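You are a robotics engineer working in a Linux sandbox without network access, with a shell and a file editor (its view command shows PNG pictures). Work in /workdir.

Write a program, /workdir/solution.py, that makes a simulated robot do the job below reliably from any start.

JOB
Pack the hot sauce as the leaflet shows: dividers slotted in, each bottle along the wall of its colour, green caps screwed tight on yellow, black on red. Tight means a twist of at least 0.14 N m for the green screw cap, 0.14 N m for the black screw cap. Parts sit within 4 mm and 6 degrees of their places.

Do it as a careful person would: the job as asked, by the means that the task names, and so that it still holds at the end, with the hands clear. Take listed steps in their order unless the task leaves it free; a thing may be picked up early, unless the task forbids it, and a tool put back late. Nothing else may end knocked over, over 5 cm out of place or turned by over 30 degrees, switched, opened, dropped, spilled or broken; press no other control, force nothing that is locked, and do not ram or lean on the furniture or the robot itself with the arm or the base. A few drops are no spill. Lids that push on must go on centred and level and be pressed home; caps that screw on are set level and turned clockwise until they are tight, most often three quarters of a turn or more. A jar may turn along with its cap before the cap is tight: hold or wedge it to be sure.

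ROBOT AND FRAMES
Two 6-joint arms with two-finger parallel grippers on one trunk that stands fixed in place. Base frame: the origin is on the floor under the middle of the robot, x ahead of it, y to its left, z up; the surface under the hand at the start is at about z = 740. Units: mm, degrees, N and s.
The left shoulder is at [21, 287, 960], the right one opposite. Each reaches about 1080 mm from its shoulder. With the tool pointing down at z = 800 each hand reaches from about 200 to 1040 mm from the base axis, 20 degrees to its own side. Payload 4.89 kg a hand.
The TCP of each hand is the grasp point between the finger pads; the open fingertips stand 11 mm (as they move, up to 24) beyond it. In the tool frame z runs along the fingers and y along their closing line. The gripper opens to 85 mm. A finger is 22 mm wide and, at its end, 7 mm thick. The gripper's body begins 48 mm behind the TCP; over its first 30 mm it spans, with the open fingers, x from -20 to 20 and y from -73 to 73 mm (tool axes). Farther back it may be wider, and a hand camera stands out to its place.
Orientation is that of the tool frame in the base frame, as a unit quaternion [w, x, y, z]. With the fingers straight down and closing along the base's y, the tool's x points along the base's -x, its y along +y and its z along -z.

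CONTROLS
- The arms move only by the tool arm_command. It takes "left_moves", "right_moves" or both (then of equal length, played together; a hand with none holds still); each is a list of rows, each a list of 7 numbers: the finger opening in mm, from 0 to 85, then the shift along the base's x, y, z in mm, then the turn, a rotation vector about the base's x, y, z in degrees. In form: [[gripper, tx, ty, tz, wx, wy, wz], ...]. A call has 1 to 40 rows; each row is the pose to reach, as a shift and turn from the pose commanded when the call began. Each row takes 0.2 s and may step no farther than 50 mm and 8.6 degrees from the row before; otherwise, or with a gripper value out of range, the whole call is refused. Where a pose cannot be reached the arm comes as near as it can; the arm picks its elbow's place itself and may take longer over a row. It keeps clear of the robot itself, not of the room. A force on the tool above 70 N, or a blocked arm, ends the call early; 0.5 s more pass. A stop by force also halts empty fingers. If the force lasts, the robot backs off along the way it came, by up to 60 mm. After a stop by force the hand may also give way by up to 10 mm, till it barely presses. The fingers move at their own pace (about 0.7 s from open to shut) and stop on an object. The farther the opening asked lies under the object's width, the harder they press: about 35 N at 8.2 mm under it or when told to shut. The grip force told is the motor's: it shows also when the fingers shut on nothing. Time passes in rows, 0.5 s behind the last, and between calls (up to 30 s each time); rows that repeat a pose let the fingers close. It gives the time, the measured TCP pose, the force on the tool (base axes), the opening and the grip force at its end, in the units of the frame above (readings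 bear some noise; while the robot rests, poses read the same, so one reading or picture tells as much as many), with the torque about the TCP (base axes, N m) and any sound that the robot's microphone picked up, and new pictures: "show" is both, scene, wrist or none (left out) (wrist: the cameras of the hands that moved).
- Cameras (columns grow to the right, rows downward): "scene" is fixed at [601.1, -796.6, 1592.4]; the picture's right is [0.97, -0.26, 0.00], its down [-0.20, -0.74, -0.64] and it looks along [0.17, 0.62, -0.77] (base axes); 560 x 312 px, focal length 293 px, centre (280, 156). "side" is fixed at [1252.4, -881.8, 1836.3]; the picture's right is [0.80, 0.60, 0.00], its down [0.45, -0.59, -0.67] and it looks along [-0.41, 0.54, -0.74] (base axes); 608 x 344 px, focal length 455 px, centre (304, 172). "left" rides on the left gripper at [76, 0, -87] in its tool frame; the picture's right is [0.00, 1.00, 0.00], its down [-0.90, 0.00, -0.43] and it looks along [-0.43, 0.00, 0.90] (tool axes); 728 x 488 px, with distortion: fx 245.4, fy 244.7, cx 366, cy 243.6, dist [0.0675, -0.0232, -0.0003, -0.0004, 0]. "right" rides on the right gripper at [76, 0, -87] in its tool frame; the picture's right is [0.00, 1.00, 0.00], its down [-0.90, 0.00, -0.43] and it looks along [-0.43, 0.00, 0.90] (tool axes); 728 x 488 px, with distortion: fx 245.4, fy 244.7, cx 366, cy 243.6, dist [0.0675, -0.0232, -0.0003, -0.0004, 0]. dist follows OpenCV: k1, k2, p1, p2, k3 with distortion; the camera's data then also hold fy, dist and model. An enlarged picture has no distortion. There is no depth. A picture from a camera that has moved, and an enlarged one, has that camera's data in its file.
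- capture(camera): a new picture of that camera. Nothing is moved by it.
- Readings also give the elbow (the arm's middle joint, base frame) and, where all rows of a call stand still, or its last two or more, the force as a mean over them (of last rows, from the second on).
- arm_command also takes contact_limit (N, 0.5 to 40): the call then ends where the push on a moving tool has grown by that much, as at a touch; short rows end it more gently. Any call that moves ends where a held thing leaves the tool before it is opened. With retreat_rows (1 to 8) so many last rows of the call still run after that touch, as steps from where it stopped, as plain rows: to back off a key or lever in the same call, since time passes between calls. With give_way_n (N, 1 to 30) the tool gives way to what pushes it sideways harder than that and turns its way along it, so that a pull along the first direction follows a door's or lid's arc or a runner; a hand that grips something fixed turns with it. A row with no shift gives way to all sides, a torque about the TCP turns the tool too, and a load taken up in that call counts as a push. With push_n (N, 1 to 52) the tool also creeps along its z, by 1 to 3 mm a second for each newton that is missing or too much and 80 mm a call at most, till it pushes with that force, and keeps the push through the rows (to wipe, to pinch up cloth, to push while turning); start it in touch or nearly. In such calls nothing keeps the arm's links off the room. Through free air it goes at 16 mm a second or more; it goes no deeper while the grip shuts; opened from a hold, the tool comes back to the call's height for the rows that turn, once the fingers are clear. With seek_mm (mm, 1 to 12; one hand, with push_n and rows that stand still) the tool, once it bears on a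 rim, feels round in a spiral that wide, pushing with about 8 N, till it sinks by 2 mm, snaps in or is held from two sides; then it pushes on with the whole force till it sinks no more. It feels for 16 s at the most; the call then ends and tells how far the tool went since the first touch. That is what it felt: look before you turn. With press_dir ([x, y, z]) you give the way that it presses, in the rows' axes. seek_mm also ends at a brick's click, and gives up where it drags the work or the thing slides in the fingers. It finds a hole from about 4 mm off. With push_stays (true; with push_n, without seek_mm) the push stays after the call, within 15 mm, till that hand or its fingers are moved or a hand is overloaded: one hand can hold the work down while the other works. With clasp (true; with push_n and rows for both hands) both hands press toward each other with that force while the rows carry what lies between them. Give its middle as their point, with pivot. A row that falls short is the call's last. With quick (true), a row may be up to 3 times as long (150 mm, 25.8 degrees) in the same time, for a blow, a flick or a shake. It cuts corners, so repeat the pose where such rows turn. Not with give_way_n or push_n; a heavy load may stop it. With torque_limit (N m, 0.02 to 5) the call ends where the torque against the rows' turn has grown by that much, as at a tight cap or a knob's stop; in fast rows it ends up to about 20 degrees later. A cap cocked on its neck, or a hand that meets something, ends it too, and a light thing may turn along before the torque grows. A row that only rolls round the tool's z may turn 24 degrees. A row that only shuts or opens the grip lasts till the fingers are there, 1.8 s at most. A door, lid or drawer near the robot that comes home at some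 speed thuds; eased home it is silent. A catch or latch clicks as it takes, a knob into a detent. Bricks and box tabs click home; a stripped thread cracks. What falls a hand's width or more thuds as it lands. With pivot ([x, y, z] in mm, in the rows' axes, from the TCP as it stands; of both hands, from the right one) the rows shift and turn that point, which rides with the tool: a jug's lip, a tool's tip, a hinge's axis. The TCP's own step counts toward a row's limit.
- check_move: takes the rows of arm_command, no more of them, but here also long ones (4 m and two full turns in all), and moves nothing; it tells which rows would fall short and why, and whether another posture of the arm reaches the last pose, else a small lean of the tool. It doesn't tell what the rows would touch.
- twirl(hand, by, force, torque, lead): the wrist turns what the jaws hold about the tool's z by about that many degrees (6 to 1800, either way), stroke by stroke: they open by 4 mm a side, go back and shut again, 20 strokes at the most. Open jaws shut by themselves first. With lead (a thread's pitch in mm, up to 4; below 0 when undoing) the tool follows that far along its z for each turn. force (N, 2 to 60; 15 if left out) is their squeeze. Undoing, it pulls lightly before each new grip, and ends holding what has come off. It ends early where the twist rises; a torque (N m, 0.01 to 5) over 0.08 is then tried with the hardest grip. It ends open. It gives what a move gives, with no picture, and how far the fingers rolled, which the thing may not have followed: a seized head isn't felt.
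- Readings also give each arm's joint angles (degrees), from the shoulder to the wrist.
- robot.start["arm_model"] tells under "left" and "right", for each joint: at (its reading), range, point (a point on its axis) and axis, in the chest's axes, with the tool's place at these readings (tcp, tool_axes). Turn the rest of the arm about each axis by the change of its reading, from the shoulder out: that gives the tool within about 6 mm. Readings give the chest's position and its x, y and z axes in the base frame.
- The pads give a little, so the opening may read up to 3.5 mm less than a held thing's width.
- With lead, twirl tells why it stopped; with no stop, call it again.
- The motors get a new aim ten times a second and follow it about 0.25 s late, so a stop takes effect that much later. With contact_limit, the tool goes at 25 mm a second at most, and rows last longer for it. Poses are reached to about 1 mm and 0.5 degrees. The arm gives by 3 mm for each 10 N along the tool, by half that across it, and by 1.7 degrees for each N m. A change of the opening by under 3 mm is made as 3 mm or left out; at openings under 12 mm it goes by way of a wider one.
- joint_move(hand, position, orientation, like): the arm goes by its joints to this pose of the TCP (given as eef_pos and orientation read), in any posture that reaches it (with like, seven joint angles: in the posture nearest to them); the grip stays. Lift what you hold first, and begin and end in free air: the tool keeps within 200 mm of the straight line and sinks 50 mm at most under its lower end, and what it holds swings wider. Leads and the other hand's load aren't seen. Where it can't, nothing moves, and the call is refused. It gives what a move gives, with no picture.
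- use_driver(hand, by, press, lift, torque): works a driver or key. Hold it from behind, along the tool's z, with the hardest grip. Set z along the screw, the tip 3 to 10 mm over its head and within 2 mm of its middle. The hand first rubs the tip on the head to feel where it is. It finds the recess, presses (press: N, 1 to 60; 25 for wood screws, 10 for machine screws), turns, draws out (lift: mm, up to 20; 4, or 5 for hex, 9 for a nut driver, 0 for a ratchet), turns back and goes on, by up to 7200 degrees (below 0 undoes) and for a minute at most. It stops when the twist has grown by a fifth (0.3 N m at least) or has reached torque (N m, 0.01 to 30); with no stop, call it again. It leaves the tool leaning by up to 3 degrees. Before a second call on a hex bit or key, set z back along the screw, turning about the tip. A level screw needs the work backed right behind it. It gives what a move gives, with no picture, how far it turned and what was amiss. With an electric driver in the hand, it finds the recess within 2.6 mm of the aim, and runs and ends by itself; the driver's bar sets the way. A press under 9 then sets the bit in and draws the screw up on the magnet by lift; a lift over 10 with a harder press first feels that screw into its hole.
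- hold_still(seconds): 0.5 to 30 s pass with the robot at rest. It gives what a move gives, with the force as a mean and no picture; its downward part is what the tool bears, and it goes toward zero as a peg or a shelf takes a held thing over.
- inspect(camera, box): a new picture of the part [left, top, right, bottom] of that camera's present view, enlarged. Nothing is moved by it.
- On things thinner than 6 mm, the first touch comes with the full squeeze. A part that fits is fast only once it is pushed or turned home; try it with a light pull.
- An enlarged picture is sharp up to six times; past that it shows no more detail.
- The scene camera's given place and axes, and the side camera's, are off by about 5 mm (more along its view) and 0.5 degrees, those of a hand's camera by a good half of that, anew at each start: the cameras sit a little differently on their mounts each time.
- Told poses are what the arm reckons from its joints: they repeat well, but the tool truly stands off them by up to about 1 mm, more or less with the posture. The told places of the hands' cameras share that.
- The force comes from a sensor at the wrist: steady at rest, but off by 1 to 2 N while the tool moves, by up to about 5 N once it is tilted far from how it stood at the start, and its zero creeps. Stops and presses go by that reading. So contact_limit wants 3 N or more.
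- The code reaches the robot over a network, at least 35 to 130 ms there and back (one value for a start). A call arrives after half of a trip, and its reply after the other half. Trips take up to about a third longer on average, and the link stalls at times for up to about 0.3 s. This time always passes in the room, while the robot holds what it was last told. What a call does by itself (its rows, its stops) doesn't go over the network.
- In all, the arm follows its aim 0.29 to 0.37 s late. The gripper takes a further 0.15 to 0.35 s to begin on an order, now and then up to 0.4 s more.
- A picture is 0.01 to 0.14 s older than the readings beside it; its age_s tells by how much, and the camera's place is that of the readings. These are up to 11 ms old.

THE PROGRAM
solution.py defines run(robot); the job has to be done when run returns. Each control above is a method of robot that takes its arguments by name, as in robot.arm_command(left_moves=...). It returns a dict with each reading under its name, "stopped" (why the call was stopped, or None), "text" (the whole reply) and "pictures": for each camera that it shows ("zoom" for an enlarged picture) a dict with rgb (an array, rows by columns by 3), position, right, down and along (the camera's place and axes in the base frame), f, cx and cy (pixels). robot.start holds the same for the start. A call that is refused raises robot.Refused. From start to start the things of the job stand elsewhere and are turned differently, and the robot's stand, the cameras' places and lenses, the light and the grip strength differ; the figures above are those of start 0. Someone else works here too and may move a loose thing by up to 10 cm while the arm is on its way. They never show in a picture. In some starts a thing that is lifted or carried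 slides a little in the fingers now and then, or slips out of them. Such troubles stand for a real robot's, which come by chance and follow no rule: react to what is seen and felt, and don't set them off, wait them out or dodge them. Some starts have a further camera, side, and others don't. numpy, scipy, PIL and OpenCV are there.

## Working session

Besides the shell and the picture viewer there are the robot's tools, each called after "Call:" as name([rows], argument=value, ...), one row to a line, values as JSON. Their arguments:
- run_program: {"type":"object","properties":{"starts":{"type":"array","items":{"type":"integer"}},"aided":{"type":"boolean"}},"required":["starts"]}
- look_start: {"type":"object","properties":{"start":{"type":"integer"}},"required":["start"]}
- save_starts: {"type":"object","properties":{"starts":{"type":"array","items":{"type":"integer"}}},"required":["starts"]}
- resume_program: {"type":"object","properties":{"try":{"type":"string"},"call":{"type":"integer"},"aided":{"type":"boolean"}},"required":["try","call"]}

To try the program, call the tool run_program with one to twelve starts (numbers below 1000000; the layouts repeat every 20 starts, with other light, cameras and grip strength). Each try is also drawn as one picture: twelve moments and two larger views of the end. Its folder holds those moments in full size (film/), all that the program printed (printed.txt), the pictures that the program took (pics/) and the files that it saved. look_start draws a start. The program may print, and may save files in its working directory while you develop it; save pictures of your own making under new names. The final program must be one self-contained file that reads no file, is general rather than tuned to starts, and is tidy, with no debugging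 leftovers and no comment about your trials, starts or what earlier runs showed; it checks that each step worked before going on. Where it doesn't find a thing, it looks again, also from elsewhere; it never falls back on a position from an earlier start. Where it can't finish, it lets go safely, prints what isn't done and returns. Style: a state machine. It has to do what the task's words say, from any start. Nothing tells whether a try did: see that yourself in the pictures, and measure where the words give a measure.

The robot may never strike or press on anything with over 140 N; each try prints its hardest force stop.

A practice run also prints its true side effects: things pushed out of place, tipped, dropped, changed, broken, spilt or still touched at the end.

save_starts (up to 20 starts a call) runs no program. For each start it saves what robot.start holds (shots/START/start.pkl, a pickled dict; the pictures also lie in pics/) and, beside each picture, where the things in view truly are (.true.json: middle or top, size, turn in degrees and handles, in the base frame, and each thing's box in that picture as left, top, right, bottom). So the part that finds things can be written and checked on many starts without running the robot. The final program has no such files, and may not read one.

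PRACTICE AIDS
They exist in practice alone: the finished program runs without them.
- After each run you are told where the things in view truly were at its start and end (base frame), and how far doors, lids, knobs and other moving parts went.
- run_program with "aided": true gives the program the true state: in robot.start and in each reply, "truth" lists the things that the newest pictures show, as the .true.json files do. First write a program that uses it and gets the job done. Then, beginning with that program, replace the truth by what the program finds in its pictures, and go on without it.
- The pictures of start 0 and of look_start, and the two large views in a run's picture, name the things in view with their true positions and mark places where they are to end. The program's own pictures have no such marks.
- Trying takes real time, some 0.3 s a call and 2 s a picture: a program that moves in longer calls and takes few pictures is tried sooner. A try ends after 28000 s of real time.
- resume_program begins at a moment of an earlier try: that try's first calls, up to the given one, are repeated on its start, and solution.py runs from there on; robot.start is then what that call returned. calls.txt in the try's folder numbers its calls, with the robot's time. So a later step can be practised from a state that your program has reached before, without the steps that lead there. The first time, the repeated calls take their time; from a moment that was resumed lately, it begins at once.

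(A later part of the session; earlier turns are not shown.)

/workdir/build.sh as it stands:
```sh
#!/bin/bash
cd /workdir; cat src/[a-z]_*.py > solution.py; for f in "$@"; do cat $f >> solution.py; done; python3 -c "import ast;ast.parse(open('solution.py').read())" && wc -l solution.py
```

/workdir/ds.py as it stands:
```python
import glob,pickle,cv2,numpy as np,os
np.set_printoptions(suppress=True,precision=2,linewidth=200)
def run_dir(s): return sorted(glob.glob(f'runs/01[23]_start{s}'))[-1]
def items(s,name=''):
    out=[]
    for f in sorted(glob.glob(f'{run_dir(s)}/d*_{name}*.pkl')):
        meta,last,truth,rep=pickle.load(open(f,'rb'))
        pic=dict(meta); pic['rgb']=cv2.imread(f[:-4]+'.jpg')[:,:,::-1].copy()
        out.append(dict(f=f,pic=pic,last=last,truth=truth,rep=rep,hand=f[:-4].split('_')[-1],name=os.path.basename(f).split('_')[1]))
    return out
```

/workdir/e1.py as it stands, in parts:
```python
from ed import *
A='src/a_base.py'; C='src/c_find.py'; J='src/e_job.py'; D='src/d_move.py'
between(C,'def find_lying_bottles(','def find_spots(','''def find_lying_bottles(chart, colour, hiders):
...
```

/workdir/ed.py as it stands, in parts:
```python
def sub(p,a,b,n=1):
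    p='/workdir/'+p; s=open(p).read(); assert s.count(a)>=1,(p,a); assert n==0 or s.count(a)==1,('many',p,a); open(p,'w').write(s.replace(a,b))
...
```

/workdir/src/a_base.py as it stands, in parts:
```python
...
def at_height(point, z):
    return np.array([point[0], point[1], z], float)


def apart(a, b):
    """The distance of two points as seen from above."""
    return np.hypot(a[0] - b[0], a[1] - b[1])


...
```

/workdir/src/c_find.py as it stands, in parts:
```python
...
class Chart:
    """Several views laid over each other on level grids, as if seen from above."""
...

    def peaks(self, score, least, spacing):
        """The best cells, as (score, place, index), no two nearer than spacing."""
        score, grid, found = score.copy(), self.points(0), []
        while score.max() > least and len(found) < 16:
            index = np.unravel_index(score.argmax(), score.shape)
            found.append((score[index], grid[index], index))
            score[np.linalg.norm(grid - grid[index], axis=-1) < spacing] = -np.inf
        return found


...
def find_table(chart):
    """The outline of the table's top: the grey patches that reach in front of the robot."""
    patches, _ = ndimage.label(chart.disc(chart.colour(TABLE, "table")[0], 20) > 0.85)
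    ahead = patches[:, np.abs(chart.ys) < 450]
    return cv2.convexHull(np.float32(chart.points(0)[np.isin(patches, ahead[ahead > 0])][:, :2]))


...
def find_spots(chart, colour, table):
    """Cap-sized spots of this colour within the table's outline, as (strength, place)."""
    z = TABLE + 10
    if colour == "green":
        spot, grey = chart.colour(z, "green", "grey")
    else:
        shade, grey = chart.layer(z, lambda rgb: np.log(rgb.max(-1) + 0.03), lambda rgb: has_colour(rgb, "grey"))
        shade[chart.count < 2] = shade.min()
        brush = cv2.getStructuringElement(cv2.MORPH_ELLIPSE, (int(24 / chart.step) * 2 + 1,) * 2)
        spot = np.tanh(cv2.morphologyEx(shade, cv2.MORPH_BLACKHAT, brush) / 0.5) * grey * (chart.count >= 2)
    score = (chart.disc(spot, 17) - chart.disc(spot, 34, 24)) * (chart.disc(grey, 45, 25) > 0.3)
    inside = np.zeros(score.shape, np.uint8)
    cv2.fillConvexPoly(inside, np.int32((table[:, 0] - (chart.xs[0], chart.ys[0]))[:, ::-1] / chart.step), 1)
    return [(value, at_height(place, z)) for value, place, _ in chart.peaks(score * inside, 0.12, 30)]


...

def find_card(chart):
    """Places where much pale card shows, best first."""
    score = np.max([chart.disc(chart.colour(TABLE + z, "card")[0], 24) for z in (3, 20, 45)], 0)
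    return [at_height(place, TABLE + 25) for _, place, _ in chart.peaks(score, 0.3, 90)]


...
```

```bash
cd /workdir && sed -n 331,670p src/e_job.py; cat dev_tail.py x_div.py
```

```text
        things = [thing for thing in self.things if str(thing) == str(seats[0])]
        things.sort(key=lambda thing: (self.doubted(thing), apart(thing.pose.place, self.carton.place)))
        for thing in things:
            seats.sort(key=lambda seat: -apart(self.carton(seat.local.place), thing.pose.place))
            self.transfer = next(filter(None, self.ways(thing, seats)), None)
            if self.transfer:
                return self.approach
        self.searches += 1
        raise Trouble(f"no {seats[0]} is within reach")

    def ways(self, thing, seats):
        """Transfers by preference: to a seat, upright onto the table, onto its side, or making room."""
        for seat in seats if thing.upright else ():
            yield self.plan(thing, seat, [self.carton * seat.local])
        if thing.kind != "divider":
            yield self.plan_standing(thing, seats)
        if thing.kind != "divider" and not thing.upright:
            yield self.plan(thing, None, [lying(spot + UP * thing.size[0] / 2, yaw)
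                                          for spot in self.free_spots(thing, seats) for yaw in range(0, 360, 45)])
        if thing.kind == "bottle" and not thing.upright:
            yield self.plan_drag(thing)
        for other in self.things:
            if other is not thing and other.kind != "divider" and thing.gap(other.pose(other.skin)) < 40:
                yield self.plan_standing(other, seats)

    def plan_standing(self, thing, seats):
        return self.plan(thing, None, [Pose(spot + UP * thing.size[2] / 2) for spot in self.free_spots(thing, seats)])

    def plan_drag(self, bottle):
        """A pull along the table that brings a hemmed-in bottle into the open; None if there is none."""
        obstacles, path = self.obstacles(bottle), np.linspace(0.1, 1, 7)

        def room(shift):
            return min(bottle.gap(obstacles - shift), self.inset(bottle.pose.place + shift) - 60, 60)

        now = room(np.zeros(3))
        shifts = [way * yawed(angle)[:, 0] for way in (30, 60, 100) for angle in range(0, 360, 20)]
        shifts = [shift for shift in shifts
                  if room(shift) > now + 10 and all(room(shift * t) > min(now, 3) - 2 for t in path)]
        options = []
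        for grip, arm in product(END_GRIPS, self.arms):
            clearance = Clearance(arm, obstacles, grip.opening)
            for spin in spins(bottle):
                pick = bottle.pose * spin * grip.hold.inverse()
                if (effort := clearance.effort(pick, hover_lift(bottle, pick))) < np.inf:
                    options.append((effort, clearance, pick, (bottle, arm, grip, spin, None), spin))
        shifts.sort(key=lambda shift: np.linalg.norm(shift) / 10 - room(shift))
        for shift, (_, clearance, pick, how, spin) in product(shifts, sorted(options, key=itemgetter(0))[:8]):
            if all(clearance.effort(pick.moved(shift * t), 60) < np.inf for t in path):
                return Transfer(*how, bottle.pose.moved(shift), spin)
        return None

    def free_spots(self, thing, seats):
        """Places on bare table, near the thing, that an arm reaches as well as one of the seats."""
        bare = self.chart.layer(TABLE, lambda rgb: has_colour(rgb, "grey") & (np.abs(rgb.mean(-1) - 1) < 0.45))[0]
        grid = self.chart.points(TABLE)[::8, ::8][self.chart.disc(bare, 70)[::8, ::8] > 0.9]
        grid, spots = grid[cdist(grid[:, :2], self.obstacles(thing)[:, :2]).min(1) > 70], []
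        grid = [spot for spot in grid if self.inset(spot) > 70]
        arms = [arm for arm in self.arms
                if any(arm.margin(Pose(at_height(self.carton(seat.local.place), 950), DOWN)) > 0 for seat in seats)]
        for spot in sorted(grid, key=lambda spot: apart(spot, thing.pose.place)):
            if (len(spots) < 12 and all(apart(spot, other) > 70 for other in spots)
                    and any(arm.margin(Pose(at_height(spot, 1000), DOWN)) > 20 for arm in arms)):
                spots.append(spot)
        return spots

    def plan(self, thing, seat, goals):
        """The least awkward transfer of the thing to one of the goals; None if there is none."""
        around_thing, around_goal = self.obstacles(thing), self.obstacles(thing, carton=not seat)
        best, least, entry = None, np.inf, entry_height(thing, seat)
        for grip, arm in product(grips_for(thing), self.arms):
            if seat and thing.kind == "cap" and grip.lean:
                continue
            tool, clearance = grip.hold.inverse(), Clearance(arm, around_thing, grip.opening)
            picks = [(thing.pose * spin * tool, spin) for spin in spins(thing)]
            pick_effort, pick_spin = min(((clearance.effort(pick, hover_lift(thing, pick)), spin)
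                                          for pick, spin in picks), key=itemgetter(0))
            if pick_effort >= least:
                continue
            clearance = Clearance(arm, around_goal, grip.opening)
            effort, goal, goal_spin = min(
                ((pick_effort + clearance.effort(goal * spin * tool, entry) + apart(goal.place, thing.pose.place) / 10,
                  goal, spin) for goal, spin in product(goals, spins(thing))),
                key=itemgetter(0), default=(np.inf, None, None))
            if effort < least:
                transfer = Transfer(thing, arm, grip, pick_spin, seat, goal, goal_spin)
                with suppress(Trouble):
                    Clearance(arm, around_thing, grip.width, thing, grip.hold).route(
                        transfer.hover, transfer.tool_for(goal).moved(UP * entry))
                    best, least = transfer, effort
        return best

    def approach(self):
        """Hovers over the part and checks that it is still there."""
        transfer = self.transfer
        arm, thing = transfer.arm, transfer.thing
        arm.set_grip(transfer.grip.opening)
        self.travel(arm, transfer.hover)
        pose = self.measure(arm, thing)
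        if pose is None and (thing.kind == "cap" or not thing.upright):
            return self.examine
        if pose is None:
            raise self.doubt(thing, "is not where it was")
        same = apart(pose.place, thing.pose.place) < 5 and angle_between(pose.axes[:, 2], thing.pose.axes[:, 2]) < 15
        thing.pose = pose
        return self.take if same else self.choose

    def examine(self):
        """Looks at a cap or a fallen part from all sides, to tell how it rests."""
        thing = self.transfer.thing
        place, hiders = thing.pose.place, self.hiders(thing)
        views = self.look_around(place, thing.size.max() + 50)
        if thing.kind == "cap":
            pose = find_cap(views, cap_postures(place, 15), 18, hiders)
            poses = [closed_end_first(views, pose)] if pose else []
        else:
            poses = find_lying_bottles(Chart(views, place, (130, 130), hiders=hiders), thing.sort, hiders)
        if not poses:
            raise self.doubt(thing, "is not where it was")
        thing.pose = poses[0]
        return self.choose

    def take(self):
        transfer = self.transfer
        arm, thing, pick, hover = transfer.arm, transfer.thing, transfer.pick, transfer.hover
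        arm.move(hover)
        if arm.feel_down(pick, 6) and arm.pose.place[2] > pick.place[2] + 2:
            raise self.doubt(thing, "cannot be reached for something in the way")
        arm.set_grip(0.0)
        if abs(arm.read("opening") - transfer.grip.width) > 1.2 + 0.04 * transfer.grip.width:
            arm.set_grip(transfer.grip.opening)
            raise self.doubt(thing, "does not feel right between the fingers")
        offset = arm.pose.local(thing.pose.place) - transfer.hold.place
        transfer.hold = transfer.hold.moved(offset * (1, 0, 1))
        arm.loaded = True
        self.things.remove(thing)
        if transfer.grip in END_GRIPS:
            return self.drag
        arm.move(hover)
        if not transfer.seat:
            return self.set_down
        return self.set_on if thing.kind == "cap" else self.insert

    def look_in_hand(self):
        """Measures how the part sits in the fingers, in case it has slid."""
        transfer = self.transfer
        arm, thing = transfer.arm, transfer.thing
        shape, cue = (CAP_SHAPE, CUE[thing.sort]) if thing.kind == "cap" else (FOIL_SHAPE, COOL)
        held = arm.pose * transfer.hold
        view = arm.look(held(shape.mean(0) + corners((46, 46, 16))))
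        pose, share = fit([view], shape, held, cue, (3, 3, 3, 0, 0, 0), (4, 2, 1))
        if share > 0.6:
            transfer.hold = transfer.hold.moved((arm.pose.local(pose.place) - transfer.hold.place) * (1, 0, 1))

    # ------------------------------------------------------------ placing it

    def let_go(self, way, opening=None):
        """Opens the fingers and draws them back along their own line."""
        arm, grip = self.transfer.arm, self.transfer.grip
        arm.set_grip(opening or grip.width + 14)
        arm.move(arm.within_reach(arm.aim * Pose(-UP * way)))

    def drag(self):
        """Draws a lying bottle along the table, as far as it goes freely."""
        transfer = self.transfer
        arm, thing = transfer.arm, transfer.thing
        arm.move(transfer.tool_for(transfer.goal).at(arm.aim.place[2] + 1), step=5, contact_limit=8)
        thing.pose = Pose(at_height(arm.pose(transfer.hold.place), thing.pose.place[2]), thing.pose.axes)
        self.let_go(60, transfer.grip.opening)
        self.things.append(thing)
        return self.choose

    def set_down(self):
        """Puts the part on the table, from where it is taken anew."""
        transfer = self.transfer
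        arm, thing, tool = transfer.arm, transfer.thing, transfer.tool_for(transfer.goal)
        self.travel(arm, tool.moved(UP * entry_height(thing, None)))
        if not arm.feel_down(tool.moved(-UP * 8), 4) or arm.pose.place[2] > tool.place[2] + 12:
            raise Trouble(f"the {thing} does not come to rest on the table")
        thing.pose = transfer.goal
        self.let_go(60)
        self.things.append(thing)
        return self.choose

    def insert(self):
        """Lowers a divider or a bottle into the carton, feeling for the way in."""
        transfer = self.transfer
        arm, thing, seat = transfer.arm, transfer.thing, transfer.seat
        rim = CARTON[2] - CARTON_FLOOR
        self.travel(arm, transfer.tool_for(self.carton * seat.local).moved(UP * entry_height(thing, seat)))
        if thing.kind == "bottle":
            self.look_in_hand()
        self.look_at_carton(arm, [(arm.pose * transfer.hold)(thing.shape)])
        # The fingers that hold a short divider stop just above the long one; it drops the rest of the way.
        left_to_go = 22.5 if thing.sort == "short" else 0
        for radius, angle in [(0, 0)] + [(1.4, a) for a in range(0, 360, 90)] + [(2.6, a) for a in range(0, 360, 45)]:
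            goal = self.carton * seat.local * Pose(yawed(angle)[:, 0] * radius)
            tool = transfer.tool_for(goal)
            arm.move(tool.at(arm.aim.place[2]), tool.moved(UP * (rim + 7)))
            arm.feel_down(tool.moved(UP * (left_to_go or -6)), 8)
            if arm.pose.place[2] < tool.place[2] + left_to_go + 8:
                self.let_go(60)
                return self.check_seat
            arm.move(arm.aim.at(tool.place[2] + rim + 7))
        raise Trouble(f"the {thing} does not go into its place")

    def check_seat(self):
        """Makes sure that the part is where it belongs: by touch for a divider, else by sight."""
        arm, thing, seat = self.transfer.arm, self.transfer.thing, self.transfer.seat
        thing.pose = self.carton * seat.local
        if thing.kind == "divider":
            top = Pose(thing.pose(UP * (DIVIDER_HEIGHT / 2 + FINGERTIP)), arm.aim.axes)
            arm.set_grip(0.0)
            arm.move(top.moved(UP * 24))
            seat.filled = arm.feel_down(top.moved(-UP * 6), 6) and arm.pose.place[2] < top.place[2] + 3
            arm.rise(40)
        elif thing.kind == "bottle":
            pose = self.measure(arm, thing)
            seat.filled = pose is not None and apart(pose.place, thing.pose.place) < 8
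        else:
            top = thing.pose(rings(*[(radius, CAP_HEIGHT / 2) for radius in (7, 9, 11)]))
            rgb, seen = arm.look(thing.pose(corners((64, 64, 20)))).colours(top)
            seat.filled = (has_colour(rgb, "green" if thing.sort == "green" else "grey") & seen).mean() > 0.7
        if not seat.filled:
            raise Trouble(f"the {thing} is not in its place")
        self.attempts = 0
        return self.choose

    def set_on(self):
        """Sets the cap level on its bottle's neck, with the wrist wound back as far as it goes."""
        transfer = self.transfer
        arm, home = transfer.arm, self.carton(transfer.seat.local.place)
        beside = arm.rolled(home + UP * 68, -UP, LAST_ROLL) * Pose((-14, 0, 0))
        self.travel(arm, arm.within_reach(arm.rolled(beside.place, -UP, LAST_ROLL)))
        self.look_in_hand()
        expected = Pose(home - UP * (BOTTLE_HEIGHT / 2 - 5))
        view = arm.look(home + corners((64, 64, 10)))
        bottle = find_mouth([view], expected, 14, [(arm.pose * transfer.hold)(CAP_SHAPE)])
        if bottle is None or apart(bottle.place, home) > 16:
            raise Trouble("the bottle's mouth is not where it was")
        for radius, angle in [(0, 0)] + [(1.8, a) for a in range(0, 360, 60)]:
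            place = at_height(bottle.place, home[2]) + yawed(angle)[:, 0] * radius
            axes = arm.rolled(place, -UP, LAST_ROLL).axes
            tool = Pose(place - axes @ transfer.hold.place, axes)
            arm.move(tool.at(arm.aim.place[2]), tool.moved(UP * 20))
            if arm.feel_down(tool.moved(-UP * 3), 5) and arm.pose.place[2] < tool.place[2] + 9:
                return self.screw
            arm.move(arm.aim.at(tool.place[2] + 20))
        raise Trouble("the cap does not sit on the neck")

    def twist(self, angle, step, **options):
        """Turns the tool clockwise about its own axis; tells whether the torque ended the turn."""
        arm = self.transfer.arm
        count = int(min(angle, arm.roll(arm.aim) + LAST_ROLL + 2) / step)
        return arm.send([(0, 0, 0, *arm.aim.axes[:, 2] * step * k) for k in range(1, count + 1)], **options)

    def regrip(self, cap, roll):
        """Lets go of the cap, winds the wrist back and takes the cap again at this place."""
        arm, grip = self.transfer.arm, self.transfer.grip
        arm.set_grip(42.0)
        arm.rise(25)
        tool = arm.rolled(cap + UP * grip.hold.place[2], -UP, roll)
        arm.move(tool.at(arm.aim.place[2]))
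        blocked = arm.feel_down(tool, 6)
        arm.set_grip(0.0)
        if blocked or abs(arm.read("opening") - grip.width) > 1.7:
            raise Trouble("the fingers did not shut on the cap")

    def screw(self):
        """Runs the cap down its thread."""
        arm, seat = self.transfer.arm, self.transfer.seat
        arm.loaded = False
        cap = at_height(arm.pose(self.transfer.hold.place), self.carton(seat.local.place)[2])
        self.twist(320, 20, push_n=10, torque_limit=0.12)
        self.regrip(cap, LAST_ROLL)
        self.twist(200, 20, push_n=10, torque_limit=0.08)
        return self.tighten

    def tighten(self):
        """Presses the bottle down and leans it into its cell, so that it cannot turn along, and twists."""
        arm, seat = self.transfer.arm, self.transfer.seat
        inward = -np.sign(seat.local.place[:2] + 0.1)
        depth = min(9, 0.3 * arm.read("grasp_force"))
        for attempt, way in enumerate(((1, 0), (0, 1), (1, 1), (-1, 0), (0, 1), (1, 1))):
            cap = self.carton(seat.local.place)
            if attempt:
                self.regrip(cap, 60)
            lean = self.carton.axes @ unit(np.append(inward * way, 0))
            upright = Pose(at_height(cap, arm.pose.place[2]), arm.aim.axes)
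            arm.press(upright.moved(12 * lean - depth * UP, 7 * np.cross(UP, lean)))
            tight = self.twist(130, 5, torque_limit=TIGHT - 0.006 * attempt)
            arm.move(arm.rolled(upright.place, -UP, arm.roll(arm.aim)), step=5)
            self.let_go(50)
            self.look_at_carton(arm)
            if tight:
                return self.check_seat
        raise Trouble("the cap does not get tight")

    # ------------------------------------------------------------ trouble, and the end

    def recover(self):
        """Frees the hands and looks at everything afresh."""
        self.troubles += 1
        print("Trouble:", self.problem)
        if self.troubles > 12:
            return self.give_up
        with suppress(Trouble):
            self.free_hands()
        return self.survey if self.carton else self.get_bearings

    def free_hands(self):
        for arm in self.arms:
            if arm.loaded:
                arm.rise(30)
                self.go(arm, self.transfer.pick.moved(UP * 30))
                arm.feel_down(self.transfer.pick, 5)
            if arm.grip == 0:
                arm.set_grip(float(arm.read("opening")) + 14)
            if arm.aim.place[2] < 1000:
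                arm.rise(60)

    def give_up(self):
        self.free_hands()
        return self.finish

    def finish(self):
        undone = [str(seat) for seat in self.seats if not seat.filled]
        print(f"Not done: {', '.join(undone)} ({self.problem})." if undone else "The hot sauce is packed.")
        for arm in self.arms:
            self.park(arm)


def run(robot):
    Job(robot).run()


# ---- DEV ONLY
import time as _t, traceback as _tb
np.set_printoptions(suppress=True, precision=1, linewidth=200)
_LOG=open('log.txt','w')
def L(*a): print(*a,file=_LOG,flush=True)
class Proxy:
    def __init__(s,r): s.r=r; s.start=r.start; s.Refused=r.Refused; s.truth=r.start.get('truth') or []; s.n=0; s.pics=0; s.t=0
    def __getattr__(s,k):
        f=getattr(s.r,k)
        def g(**kw):
            s.n+=1; r=f(**kw); s.t=r.get('time_s',s.t)
            if r.get('pictures'):
                s.pics+=1
                if r.get('truth') is not None: s.truth=r['truth']
            if 'heard' in r['text']: L('   heard',[l for l in r['text'].split('\n') if 'heard' in l])
            return r
        return g
def TN(name,p):
    T=[t for t in PX.truth if name in t['name']]
    return min(T,key=lambda t:np.linalg.norm(np.array(t['centre'])-p)) if T else None
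def ERR(name,pose):
    t=TN(name,pose.place)
    return '' if t is None else f"err {pose.place-t['centre']} yaw {wrap(pose.yaw-t['yaw'],180):.1f} ttilt {t['tilt']}"
def hook(cls,name,after,before=None):
    f=getattr(cls,name) if not isinstance(cls,dict) else cls[name]
    def g(*a,**k):
        if before: before(*a,**k)
        r=f(*a,**k)
        if after: after(r,*a,**k)
        return r
    g.__name__=name
    if isinstance(cls,dict): cls[name]=g
    else: setattr(cls,name,g)
LAST={}
hook(globals(),'fit',lambda r,*a,**k:LAST.update(q=round(float(r[1]),2)))
def _st(n):
    hook(Job,n,None,lambda j:LAST.update(state=n) or L(f'[{PX.n} t{PX.t:.0f} p{PX.pics} cpu{_t.process_time():.0f}] {n}',j.problem if n=='recover' else ''))
for n in 'get_bearings survey find_dividers choose approach examine take drag set_down insert check_seat set_on screw tighten recover give_up finish'.split(): _st(n)
def _things(r,j,*a):
    L('   carton',j.carton.place,round(j.carton.yaw,1),'things',[f'{t} {t.pose.place.round()} {t.pose.tilt:.0f}' for t in j.things])
hook(Job,'find_dividers',_things)
def _plan(r,j):
    t=j.transfer
    if r.__name__=='approach': L('   plan',t.thing,t.thing.pose.place,t.arm.name,'lean',t.grip.lean,'roll %.0f'%t.arm.roll(t.pick),'->',t.seat.local.place if t.seat else ('spot',t.goal.place,round(t.goal.tilt)+1000*(t.grip in END_GRIPS)))
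hook(Job,'choose',_plan)
hook(Job,'measure',lambda r,j,arm,th:L('   measure',th,LAST['q'],None if r is None else (r.place-th.pose.place,ERR(th.kind,r))))
hook(Job,'examine',lambda r,j:L('   examined',j.transfer.thing.pose.place,round(j.transfer.thing.pose.tilt),ERR(j.transfer.thing.kind,j.transfer.thing.pose)))
hook(Job,'look_at_carton',lambda r,j,*a:L('   carton',LAST['q'],ERR('carton',j.carton)))
hook(Job,'look_in_hand',lambda r,j:L('   inhand',LAST['q'],j.transfer.hold.place-j.transfer.grip.hold.place,ERR(j.transfer.thing.kind,j.transfer.arm.pose*j.transfer.hold)))
hook(Arm,'feel_down',lambda r,a,g,f:L('   feel',r,'at',a.pose.place,'above goal %.1f'%(a.pose.place[2]-g.place[2])))
hook(Job,'twist',lambda r,j,*a,**k:L('   twist',a,k,'-> %.0f'%(LAST['roll']-j.transfer.arm.roll(j.transfer.arm.pose)),r,'z %.1f'%j.transfer.arm.pose.place[2],'F',j.transfer.arm.read('force'),'Tz %.3f'%j.transfer.arm.read('torque')[2]),lambda j,*a,**k:LAST.update(roll=j.transfer.arm.roll(j.transfer.arm.pose)))
hook(Arm,'set_grip',lambda r,a,o:L('   held %.1f %.0f'%(a.read('opening'),a.read('grasp_force')),a.read('force')) if o==0 else None)
hook(Arm,'press',lambda r,a,g:L('   press F',a.read('force'),'at',a.pose.place,'Tz %.3f'%a.read('torque')[2]))
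def evaluate():
    T=PX.r.capture(camera='scene').get('truth')
    if not T: return
    c=[t for t in T if 'carton' in t['name']][0]; C=Pose(c['centre'],yawed(c['yaw'])); o=[]; bad=0
    for s in leaflet():
        K=[t for t in T if s.sort in t['name'] and s.kind in t['name']]
        if not K: o.append('?'); continue
        t=min(K,key=lambda t:np.linalg.norm(C.local(t['centre'])-s.local.place)); e=C.local(t['centre'])-s.local.place
        o.append('%.1f,%.1f,%.1f'%tuple(e)+(' t%d'%t['tilt'] if t['tilt'] else '')); bad+=np.linalg.norm(e)>3.5
    L('EVAL bad',bad,'|'.join(o))
import pickle as _pk
META={}
def _look(v,arm,*a):
    META[PX.n]=dict(hand=arm.name,opening=v.opening,tool=(arm.pose.place,arm.pose.axes),mount=arm.camera.mount.copy(),truth=PX.truth,state=LAST.get('state'),
        carton=None if JOB.carton is None else (JOB.carton.place,JOB.carton.axes))
    L('   pic',PX.n,arm.name,arm.pose.place.round()) if LAST.get('state') not in('get_bearings','survey') else None
hook(Arm,'look',_look)
def run(robot):
    global PX,JOB
    PX=Proxy(robot); JOB=j=Job(PX)
    try: j.run()
    except Exception: L(_tb.format_exc()); print('CRASH',_tb.format_exc()[-600:])
    evaluate()
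    _pk.dump((META,{a.name:(a.camera.mount,a.camera.tint) for a in j.arms}),open('meta.pkl','wb'))
    L(f'end calls {PX.n} t {PX.t} pics {PX.pics}')

def stage(j):
    j.get_bearings(); j.find_dividers()
    rng=np.random.default_rng(int(j.robot.start['pictures']['left']['rgb'].astype(int).sum()))
    D=[t for t in j.things if t.kind=='divider']; D.sort(key=lambda t:(t.sort,apart(t.pose.place,j.carton.place)))
    for k,th in enumerate(D):
        try:
            tr=TN('divider',th.pose.place)
            if tr['tilt']>8 or apart(tr['centre'],th.pose.place)>5: continue
            seat=j.seats[k]; j.transfer=t=j.plan(th,seat,[j.carton*seat.local]); arm=t.arm
            if j.approach()!=j.take: continue
            j.take()
            goal=t.tool_for(j.carton*seat.local).moved(UP*78)
            way=Clearance(arm,j.obstacles(),3,th,t.hold).route(arm.aim,goal); P=[arm.aim]
            for g in way: P+=arm.line(P[-1],g,25)
            ok=[i for i,p in enumerate(P) if i>1 and (np.abs(j.carton.local(p.place))[:2]>CARTON[:2]/2+25).any()]
            i=rng.choice(ok); rows=arm.rows_to(P[1:i+2])
            arm.reading=j.robot.arm_command(**{f'{arm.name}_moves':[[0.0 if n<i-2 else 14.0,*map(float,r)] for n,r in enumerate(rows)]}); arm.aim=arm.pose; arm.grip=14.0; arm.loaded=False
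            arm.rise(80)
        except Trouble as e:
            L('   stage trouble',e); j.free_hands()
        T=j.robot.capture(camera='scene').get('truth'); F=[x for x in T if 'divider' in x['name'] and x['tilt']>8 and not any(apart(x['centre'],s[0]['centre'])<3 for s in STAGED)]
        L('DROP',[(x['name'],x['centre'],x['tilt']) for x in F])
        for x in F:
            n0=PX.n; LAST['state']='survey'; j.overview(); LAST['state']='around'; j.look_around(at_height(x['centre'],765)+np.append(rng.uniform(-10,10,2),0),200)
            STAGED.append((x,n0,PX.n,T))
STAGED=[]
def run(robot):
    global PX,JOB
    PX=Proxy(robot); JOB=j=Job(PX)
    try: stage(j)
    except Exception: L(_tb.format_exc()); print('CRASH',_tb.format_exc()[-600:])
    _pk.dump((META,{a.name:(a.camera.mount,a.camera.tint) for a in j.arms}),open('meta.pkl','wb')); _pk.dump(STAGED,open('staged.pkl','wb'))
    L(f'end calls {PX.n} t {PX.t} pics {PX.pics}')
```

```bash
cd /workdir && ./build.sh && cat t35.py t36.py tv.py
```

```text
1599 solution.py
from tv import *
def cases(pat):
    for d in sorted(glob.glob(f'runs/{pat}*')):
        R=Run(d[5:]); 
        for x,n0,n1,T in pickle.load(open(d+'/staged.pkl','rb')):
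            yield R,x,T,[n for n in R.nums('survey') if n0<n<=n1],[n for n in R.nums('around') if n0<n<=n1]
if __name__=='__main__':
    ims=[]
    for R,x,T,s,a in cases('029'):
        print(R.d[-7:],x['name'][:5],x['centre'],x['tilt'],x['foot_top_z']); ims.append(cv2.resize(R.view(a[0]).raw[:,:,::-1],(300,200),interpolation=cv2.INTER_AREA))
    sheet(ims,4)
from t35 import *
ims=[]
for R,x,T,s,a in cases('029'):
    V=[R.view(n) for n in a]; S=[R.view(n) for n in s]; T=R.meta[a[0]]['truth']+[t for n in s for t in R.meta[n]['truth']]; T=list({(t['name'],*np.round(np.array(t['centre'])/8)):t for t in T}.values())
    hid=[R.carton(a[0])(CARTON_SHAPE)]+[Pose(t['centre'])(BOTTLE_SHAPE) for t in T if 'bottle' in t['name']]+[Pose(t['centre'],yawed(t['yaw']))(DIVIDER_SHAPE[t['name'].split()[0]]*(1,2,1)) for t in T if 'divider' in t['name'] and t['tilt']<8]
    B=find_board([R.view(n) for n in R.nums('get_bearings')[:8]]); hid.append(B[B[:,2]>780])
    P=find_card(Chart(S,hiders=hid)); p=min(P,key=lambda p:apart(p,x['centre'])); size=x['name'].split()[0]; t0=time.time()
    sc,q=find_fallen_divider(V,size,p,hid); sc2,_=find_fallen_divider(V,'long' if size=='short' else 'short',p,hid)
    print(R.d[-7:],size,len(P),'d%.0f'%apart(p,x['centre']),'%.2f/%.2f'%(sc,sc2),(q.place-x['centre']).round(1),'tilt %.0f/%d'%(q.tilt,x['tilt']),'yaw %.1f'%wrap(q.yaw-x['yaw'],180),'slot %.2f %.2f'%(slot_contrast(V,size,q),slot_contrast(V,size,q*Pose((0,0,0),DOWN))),'%.1fs'%(time.time()-t0),[tuple(p[:2].astype(int)) for p in P if apart(p,x['centre'])>150])
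    im=draw(V[0],None,q,DIVIDER_SHAPE[size]); im[~has_colour(V[0].rgb,'card')]//=2; ims.append(cv2.resize(im,(300,200),interpolation=cv2.INTER_AREA))
sheet(ims,4)
import sys,time
from ds import *
def src(*names): return ''.join(open(f'/workdir/src/{n}').read() for n in names)
exec(compile(src('a_base.py','b_see.py','c_find.py'),'vis','exec'))
def mkviews(its,cams): return [View(it['pic'],cams[it['hand']],it['last'][it['hand']+'_opening']) for it in its]
def tints(s):
    cams={h:Camera() for h in HANDS}
    G=lattice(np.arange(500,900,8),np.arange(-500,450,8),[740])
    V=mkviews(items(s,'survey'),cams); T={h:[] for h in HANDS}
    for v,it in zip(V,items(s,'survey')):
        c,ok=v.colours(G); T[it['hand']].append(c[ok])
    for h in HANDS: cams[h].tint=np.median(np.vstack(T[h]),0)
    return cams
def tpose(T): return Pose(T['centre'],yawed(T['yaw']))
def tnear(L,name,p=None):
    L=[t for t in L if name in t['name']]
    return min(L,key=lambda t:0 if p is None else np.linalg.norm(np.array(t['centre'][:len(p)])-p)) if L else None
def toolpose(it):
    h=it['hand'];q=it['last'][h+'_orientation']; return Pose(it['last'][h+'_eef_pos'],Rotation.from_quat([*q[1:],q[0]]).as_matrix())
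def draw(v,outl=None,pose=None,shape=None,img=None,col=(0,255,255)):
    if img is None: img=np.ascontiguousarray(v.raw[:,:,::-1]).copy()
    if outl is not None and len(outl.own):
        m=np.abs(outl.misses(pose))
        for p,e,c in zip(outl.found,m,outl.clear): cv2.circle(img,(int(p[0]*16),int(p[1]*16)),24,(255,0,0) if not c else (0,255,0) if e<0.6 else (255,0,255),-1,cv2.LINE_AA,4)
    if shape is not None:
        h=cv2.convexHull(np.float32(v.pixels(pose(shape))))
        cv2.polylines(img,[np.int32(h*16)],True,col,1,cv2.LINE_AA,4)
    return img
def sheet(ims,cols,f='v/a.png',sc=1):
    ims=[cv2.resize(i,None,fx=sc,fy=sc,interpolation=cv2.INTER_AREA) for i in ims]
    h=max(i.shape[0] for i in ims); w=max(i.shape[1] for i in ims); W=np.zeros((h*((len(ims)+cols-1)//cols),w*cols,3),np.uint8)
    for k,i in enumerate(ims): W[k//cols*h:k//cols*h+i.shape[0],k%cols*w:k%cols*w+i.shape[1]]=i if i.ndim==3 else i[...,None]
    cv2.imwrite(f,W)
def loadcal(s):
    c=pickle.load(open('/workdir/calib.pkl','rb'))[s]; cams={h:Camera() for h in HANDS}
    cams['left'].mount,cams['right'].mount,cams['left'].tint,cams['right'].tint=c; return cams
def alltruth(s): return list({(t['name'],tuple(t['centre'])):t for it in items(s,'survey') for t in it['truth']}.values())
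def OL(v,shape,pose,cue,reach=1.5,hiders=()): return Outline(v,v.beside(hiders),shape,pose,cue,reach)

import json
class Run:
    def __init__(s,name):
        s.d=sorted(glob.glob(f'/workdir/runs/{name}*'))[-1]; s.meta,c=pickle.load(open(s.d+'/meta.pkl','rb')); s.cams={h:Camera() for h in c}
        for h in c: s.cams[h].mount,s.cams[h].tint=c[h]
    def view(s,n):
        f=sorted([f for f in glob.glob(f'{s.d}/pics/*.png') if '/000_' not in f and '_scene' not in f],key=lambda f:int(os.path.basename(f).split('_')[0]))[list(s.meta).index(n)]; p=json.load(open(f[:-4]+'.json')); p['rgb']=cv2.imread(f)[:,:,::-1].copy(); m=s.meta[n]
        return View(p,s.cams[m['hand']],m['opening'])
    def tool(s,n): return Pose(*s.meta[n]['tool'])
    def carton(s,n): return Pose(*s.meta[n]['carton'])
    def nums(s,state): return [n for n,m in s.meta.items() if m['state']==state]
```

Call:
run_program(starts=[101,102,103])

```text
start 101: the program ran to its end; ended at 738 s after 374 calls; force stops 0; side effects: none; picture: runs/030_start101/film.png
truly, at the start (base frame, mm): sauce carton middle [680.0, -54.0, 777.0], turned -98.0 degrees; long divider middle [757.0, 300.0, 776.0], turned -90.0 degrees; short divider middle [715.0, 300.0, 776.0], turned -90.0 degrees; short divider middle [673.0, 300.0, 776.0], turned -90.0 degrees; yellow sauce bottle middle [761.0, -420.0, 810.0], turned -45.0 degrees; yellow sauce bottle middle [451.0, -190.0, 810.0], turned -172.0 degrees; yellow sauce bottle middle [789.0, -203.0, 810.0], turned 4.0 degrees; red sauce bottle middle [893.0, -288.0, 810.0], turned -126.0 degrees; red sauce bottle middle [534.0, -230.0, 810.0], turned 50.0 degrees; red sauce bottle middle [789.0, -308.0, 810.0], turned 128.0 degrees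; green screw cap middle [454.0, 51.0, 748.0], turned -88.0 degrees; green screw cap middle [681.0, -507.0, 748.0], turned 58.0 degrees; green screw cap middle [513.0, 153.0, 748.0], turned 160.0 degrees; black screw cap middle [604.0, 271.0, 748.0], turned -107.0 degrees; black screw cap middle [699.0, -221.0, 748.0], turned -90.0 degrees; black screw cap middle [548.0, 267.0, 748.0], turned -96.0 degrees
truly, at the end (base frame, mm): sauce carton middle [683.0, -50.0, 777.0], turned -99.0 degrees; long divider middle [683.0, -50.0, 779.0], turned 81.0 degrees; short divider middle [687.0, -25.0, 779.0], turned 172.0 degrees; short divider middle [679.0, -75.0, 779.0], turned 171.0 degrees; yellow sauce bottle middle [649.0, -94.0, 817.0], turned -46.0 degrees; yellow sauce bottle middle [657.0, -45.0, 817.0], turned 175.0 degrees; yellow sauce bottle middle [666.0, 3.0, 817.0], turned 9.0 degrees; red sauce bottle middle [699.0, -102.0, 817.0], turned -128.0 degrees; red sauce bottle middle [716.0, -4.0, 817.0], turned 58.0 degrees; red sauce bottle middle [707.0, -52.0, 817.0], turned 124.0 degrees; green screw cap middle [649.0, -94.0, 882.0], turned -150.0 degrees; green screw cap middle [666.0, 3.0, 882.0], turned 69.0 degrees; green screw cap middle [657.0, -45.0, 882.0], turned 117.0 degrees; black screw cap middle [699.0, -102.0, 882.0], turned -170.0 degrees; black screw cap middle [716.0, -4.0, 882.0], turned -136.0 degrees; black screw cap middle [707.0, -52.0, 882.0], turned -156.0 degrees
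The hot sauce is packed.

start 102: the program ran to its end; ended at 959 s after 465 calls; force stops 0; side effects: none; picture: runs/030_start102/film.png
truly, at the start (base frame, mm): sauce carton middle [663.0, 5.0, 777.0], turned -106.0 degrees; long divider middle [807.0, 300.0, 776.0], turned -90.0 degrees; short divider middle [765.0, 300.0, 776.0], turned -90.0 degrees; short divider middle [723.0, 300.0, 776.0], turned -90.0 degrees; yellow sauce bottle middle [740.0, -266.0, 810.0], turned -159.0 degrees; yellow sauce bottle middle [532.0, -225.0, 810.0], turned -152.0 degrees; yellow sauce bottle middle [803.0, -508.0, 810.0], turned -30.0 degrees; red sauce bottle middle [829.0, -240.0, 810.0], turned -111.0 degrees; red sauce bottle middle [836.0, -125.0, 810.0], turned 41.0 degrees; red sauce bottle middle [573.0, -354.0, 810.0], turned 159.0 degrees; green screw cap middle [632.0, 368.0, 748.0], turned 55.0 degrees; green screw cap middle [660.0, -227.0, 748.0], turned 109.0 degrees; green screw cap middle [863.0, 138.0, 748.0], turned -180.0 degrees; black screw cap middle [590.0, 253.0, 748.0], turned -4.0 degrees; black screw cap middle [526.0, -127.0, 748.0], turned -135.0 degrees; black screw cap middle [587.0, 180.0, 748.0], turned 112.0 degrees
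truly, at the end (base frame, mm): sauce carton middle [666.0, 8.0, 777.0], turned -106.0 degrees; long divider middle [666.0, 8.0, 779.0], turned 73.0 degrees; short divider middle [674.0, 32.0, 779.0], turned 164.0 degrees; short divider middle [659.0, -17.0, 779.0], turned 163.0 degrees; yellow sauce bottle middle [641.0, 17.0, 817.0], turned -158.0 degrees; yellow sauce bottle middle [657.0, 63.0, 817.0], turned -141.0 degrees; yellow sauce bottle middle [627.0, -32.0, 817.0], turned -10.0 degrees; red sauce bottle middle [689.0, 2.0, 817.0], turned -119.0 degrees; red sauce bottle middle [705.0, 48.0, 817.0], turned 39.0 degrees; red sauce bottle middle [675.0, -47.0, 817.0], turned -161.0 degrees; green screw cap middle [641.0, 17.0, 882.0], turned -19.0 degrees; green screw cap middle [657.0, 63.0, 882.0], turned 58.0 degrees; green screw cap middle [627.0, -32.0, 882.0], turned 119.0 degrees; black screw cap middle [689.0, 2.0, 882.0], turned -76.0 degrees; black screw cap middle [705.0, 48.0, 882.0], turned -152.0 degrees; black screw cap middle [675.0, -47.0, 882.0], turned 72.0 degrees
Trouble: the part slipped out of the fingers
Trouble: the part slipped out of the fingers
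The hot sauce is packed.

start 103: the program ran to its end; ended at 735 s after 371 calls; force stops 0; side effects: none; picture: runs/030_start103/film.png
truly, at the start (base frame, mm): sauce carton middle [722.0, 25.0, 777.0], turned 87.0 degrees; long divider middle [807.0, 250.0, 776.0], turned -90.0 degrees; short divider middle [765.0, 250.0, 776.0], turned -90.0 degrees; short divider middle [723.0, 250.0, 776.0], turned -90.0 degrees; yellow sauce bottle middle [608.0, -221.0, 810.0], turned 57.0 degrees; yellow sauce bottle middle [773.0, -403.0, 810.0], turned -55.0 degrees; yellow sauce bottle middle [851.0, -73.0, 810.0], turned 108.0 degrees; red sauce bottle middle [686.0, -492.0, 810.0], turned 27.0 degrees; red sauce bottle middle [519.0, -97.0, 810.0], turned 24.0 degrees; red sauce bottle middle [769.0, -262.0, 810.0], turned 63.0 degrees; green screw cap middle [641.0, 213.0, 748.0], turned 118.0 degrees; green screw cap middle [500.0, -344.0, 748.0], turned 93.0 degrees; green screw cap middle [565.0, 167.0, 748.0], turned 148.0 degrees; black screw cap middle [844.0, 50.0, 748.0], turned -109.0 degrees; black screw cap middle [546.0, 35.0, 748.0], turned -122.0 degrees; black screw cap middle [590.0, 315.0, 748.0], turned 170.0 degrees
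truly, at the end (base frame, mm): sauce carton middle [723.0, 23.0, 777.0], turned 86.0 degrees; long divider middle [723.0, 23.0, 779.0], turned -94.0 degrees; short divider middle [725.0, 48.0, 779.0], turned -4.0 degrees; short divider middle [722.0, -2.0, 779.0], turned -4.0 degrees; yellow sauce bottle middle [750.0, 20.0, 817.0], turned 62.0 degrees; yellow sauce bottle middle [745.0, -28.0, 817.0], turned -46.0 degrees; yellow sauce bottle middle [753.0, 71.0, 817.0], turned 97.0 degrees; red sauce bottle middle [694.0, -25.0, 817.0], turned 34.0 degrees; red sauce bottle middle [701.0, 74.0, 817.0], turned -13.0 degrees; red sauce bottle middle [697.0, 24.0, 817.0], turned 77.0 degrees; green screw cap middle [745.0, -28.0, 882.0], turned 54.0 degrees; green screw cap middle [753.0, 71.0, 882.0], turned 85.0 degrees; green screw cap middle [750.0, 20.0, 882.0], turned 112.0 degrees; black screw cap middle [694.0, -25.0, 882.0], turned -14.0 degrees; black screw cap middle [701.0, 74.0, 882.0], turned -172.0 degrees; black screw cap middle [697.0, 24.0, 882.0], turned 127.0 degrees
The hot sauce is packed.
```

```bash
cd /workdir && cp solution.py safe_030.py && cat ed.py && python3 t35.py
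```

```text
def sub(p,a,b,n=1):
    p='/workdir/'+p; s=open(p).read(); assert s.count(a)>=1,(p,a); assert n==0 or s.count(a)==1,('many',p,a); open(p,'w').write(s.replace(a,b))
def between(p,a,b,new):
    p='/workdir/'+p; s=open(p).read(); i=s.index(a); j=s.index(b,i+1) if b else len(s); open(p,'w').write(s[:i]+new+s[j:])
_start0 long  [826.0, 161.0, 759.0] 90 [758.0, 761.0]
_start0 short [723.0, 115.0, 743.0] 89 [740.0, 747.0]
start13 long  [841.0, 185.0, 754.0] 111 [740.0, 769.0]
start13 short [682.0, 54.0, 744.0] 88 [740.0, 747.0]
start13 short [735.0, 16.0, 747.0] 89 [742.0, 752.0]
start14 long  [775.0, 273.0, 759.0] 90 [758.0, 761.0]
start14 short [707.0, 292.0, 759.0] 90 [758.0, 761.0]
start19 long  [727.0, 264.0, 789.0] 18 [758.0, 820.0]
_start3 short [696.0, 172.0, 759.0] 91 [757.0, 762.0]
_start3 long  [822.0, 196.0, 759.0] 90 [758.0, 761.0]
_start7 long  [830.0, 305.0, 759.0] 90 [758.0, 761.0]
_start7 short [793.0, 299.0, 762.0] 86 [758.0, 766.0]
```

View /workdir/v/a.png

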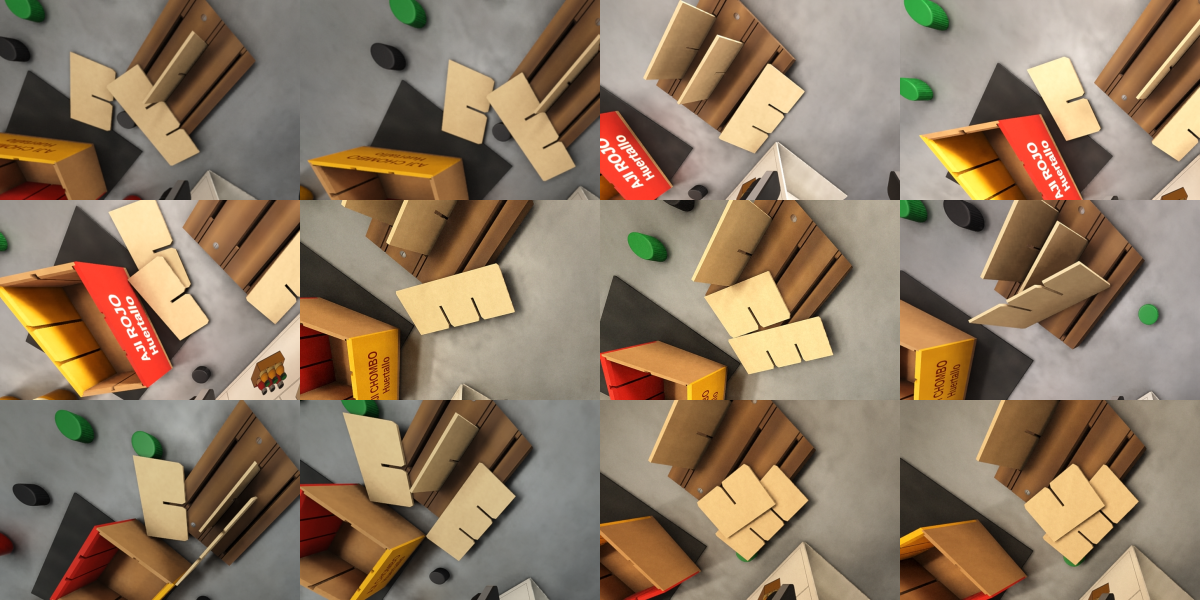

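```bash
cd /workdir && python3 - <<'E'
from ed import *
sub('src/c_find.py','''    def peaks(self, score, least, spacing):''','''    def within(self, outline):
        inside = np.zeros((len(self.xs), len(self.ys)), np.uint8)
        return cv2.fillConvexPoly(inside, np.int32((outline[:, 0] - (self.xs[0], self.ys[0]))[:, ::-1] / self.step), 1)

    def peaks(self, score, least, spacing):''')
sub('src/c_find.py','''    inside = np.zeros(score.shape, np.uint8)
    cv2.fillConvexPoly(inside, np.int32((table[:, 0] - (chart.xs[0], chart.ys[0]))[:, ::-1] / chart.step), 1)
    return [(value, at_height(place, z)) for value, place, _ in chart.peaks(score * inside, 0.12, 30)]''','''    return [(value, at_height(place, z)) for value, place, _ in chart.peaks(score * chart.within(table), 0.12, 30)]''')
sub('src/c_find.py','def find_card(chart):','def find_card(chart, table):')
sub('src/c_find.py','chart.peaks(score, 0.3, 90)]','chart.peaks(score * chart.within(table), 0.3, 90)]')
sub('t36.py','P=find_card(Chart(S,hiders=hid));','ch=Chart(S,hiders=hid); P=find_card(ch,find_table(ch));')
sub('t36.py',",[tuple(p[:2].astype(int)) for p in P if apart(p,x['centre'])>150])",",[tuple(map(int,p[:2])) for p in P if apart(p,x['centre'])>200][:3])")
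E
python3 t36.py
```

```text
_start0 long 16 d10 0.91/0.84 [ 0.5  0.7 -0.3] tilt 91/90 yaw 0.4 slot 1.05 -0.00 2.0s [(627, -737), (820, 637), (955, -745)]
_start0 short 16 d23 0.98/0.61 [ 0.4  0.7 -0.4] tilt 89/89 yaw -0.2 slot 1.17 -0.00 1.9s [(975, -750), (820, 637), (952, 637)]
start13 long 12 d53 0.80/0.75 [ 0.2 -0.5 -0.5] tilt 111/111 yaw 0.4 slot 1.28 0.00 2.0s [(1120, 572), (525, 585), (667, 587)]
start13 short 14 d28 0.77/0.48 [ 0.5 -0.3 -1.3] tilt 88/88 yaw -0.4 slot 1.30 -0.02 2.1s [(1122, 572), (842, 235), (525, 582)]
start13 short 16 d44 0.75/0.71 [-53.4  39.   -4.5] tilt 88/89 yaw -13.6 slot 1.36 -0.31 2.0s [(1122, 572), (845, 222), (525, 582)]
start14 long 15 d34 1.00/0.89 [-0.9 -0.3 -0.1] tilt 91/90 yaw -0.1 slot 1.21 -0.00 2.0s [(635, 732), (775, 740), (1070, 730)]
start14 short 16 d29 0.79/0.95 [-0.7 -0.5 -0. ] tilt 89/90 yaw -0.2 slot 1.09 -0.02 2.1s [(777, 730), (1070, 730), (642, 730)]
start19 long 15 d51 0.63/0.55 [ 0.6  0.2 -1.1] tilt 18/18 yaw 0.3 slot 0.19 -0.04 2.1s [(545, 685), (635, 685), (780, 685)]
_start3 short 15 d30 0.92/0.63 [-0.1  0.6 -0. ] tilt 91/91 yaw 0.1 slot 1.25 -0.01 2.2s [(1122, 620), (582, 637), (805, 640)]
_start3 long 16 d43 0.96/0.87 [0.4 0.1 0.3] tilt 92/90 yaw -0.3 slot 1.31 0.00 2.1s [(1122, 620), (555, 637), (647, 637)]
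_start7 long 16 d46 0.84/0.74 [-0.1 -0.6 -0.4] tilt 90/90 yaw 0.1 slot 1.20 -0.01 2.2s [(597, 732), (687, 732), (800, 730)]
_start7 short 16 d33 0.75/0.84 [ 13.6 -37.4  -2.1] tilt 90/86 yaw -84.7 slot -0.01 -0.19 2.1s [(600, 732), (690, 732), (802, 742)]
```

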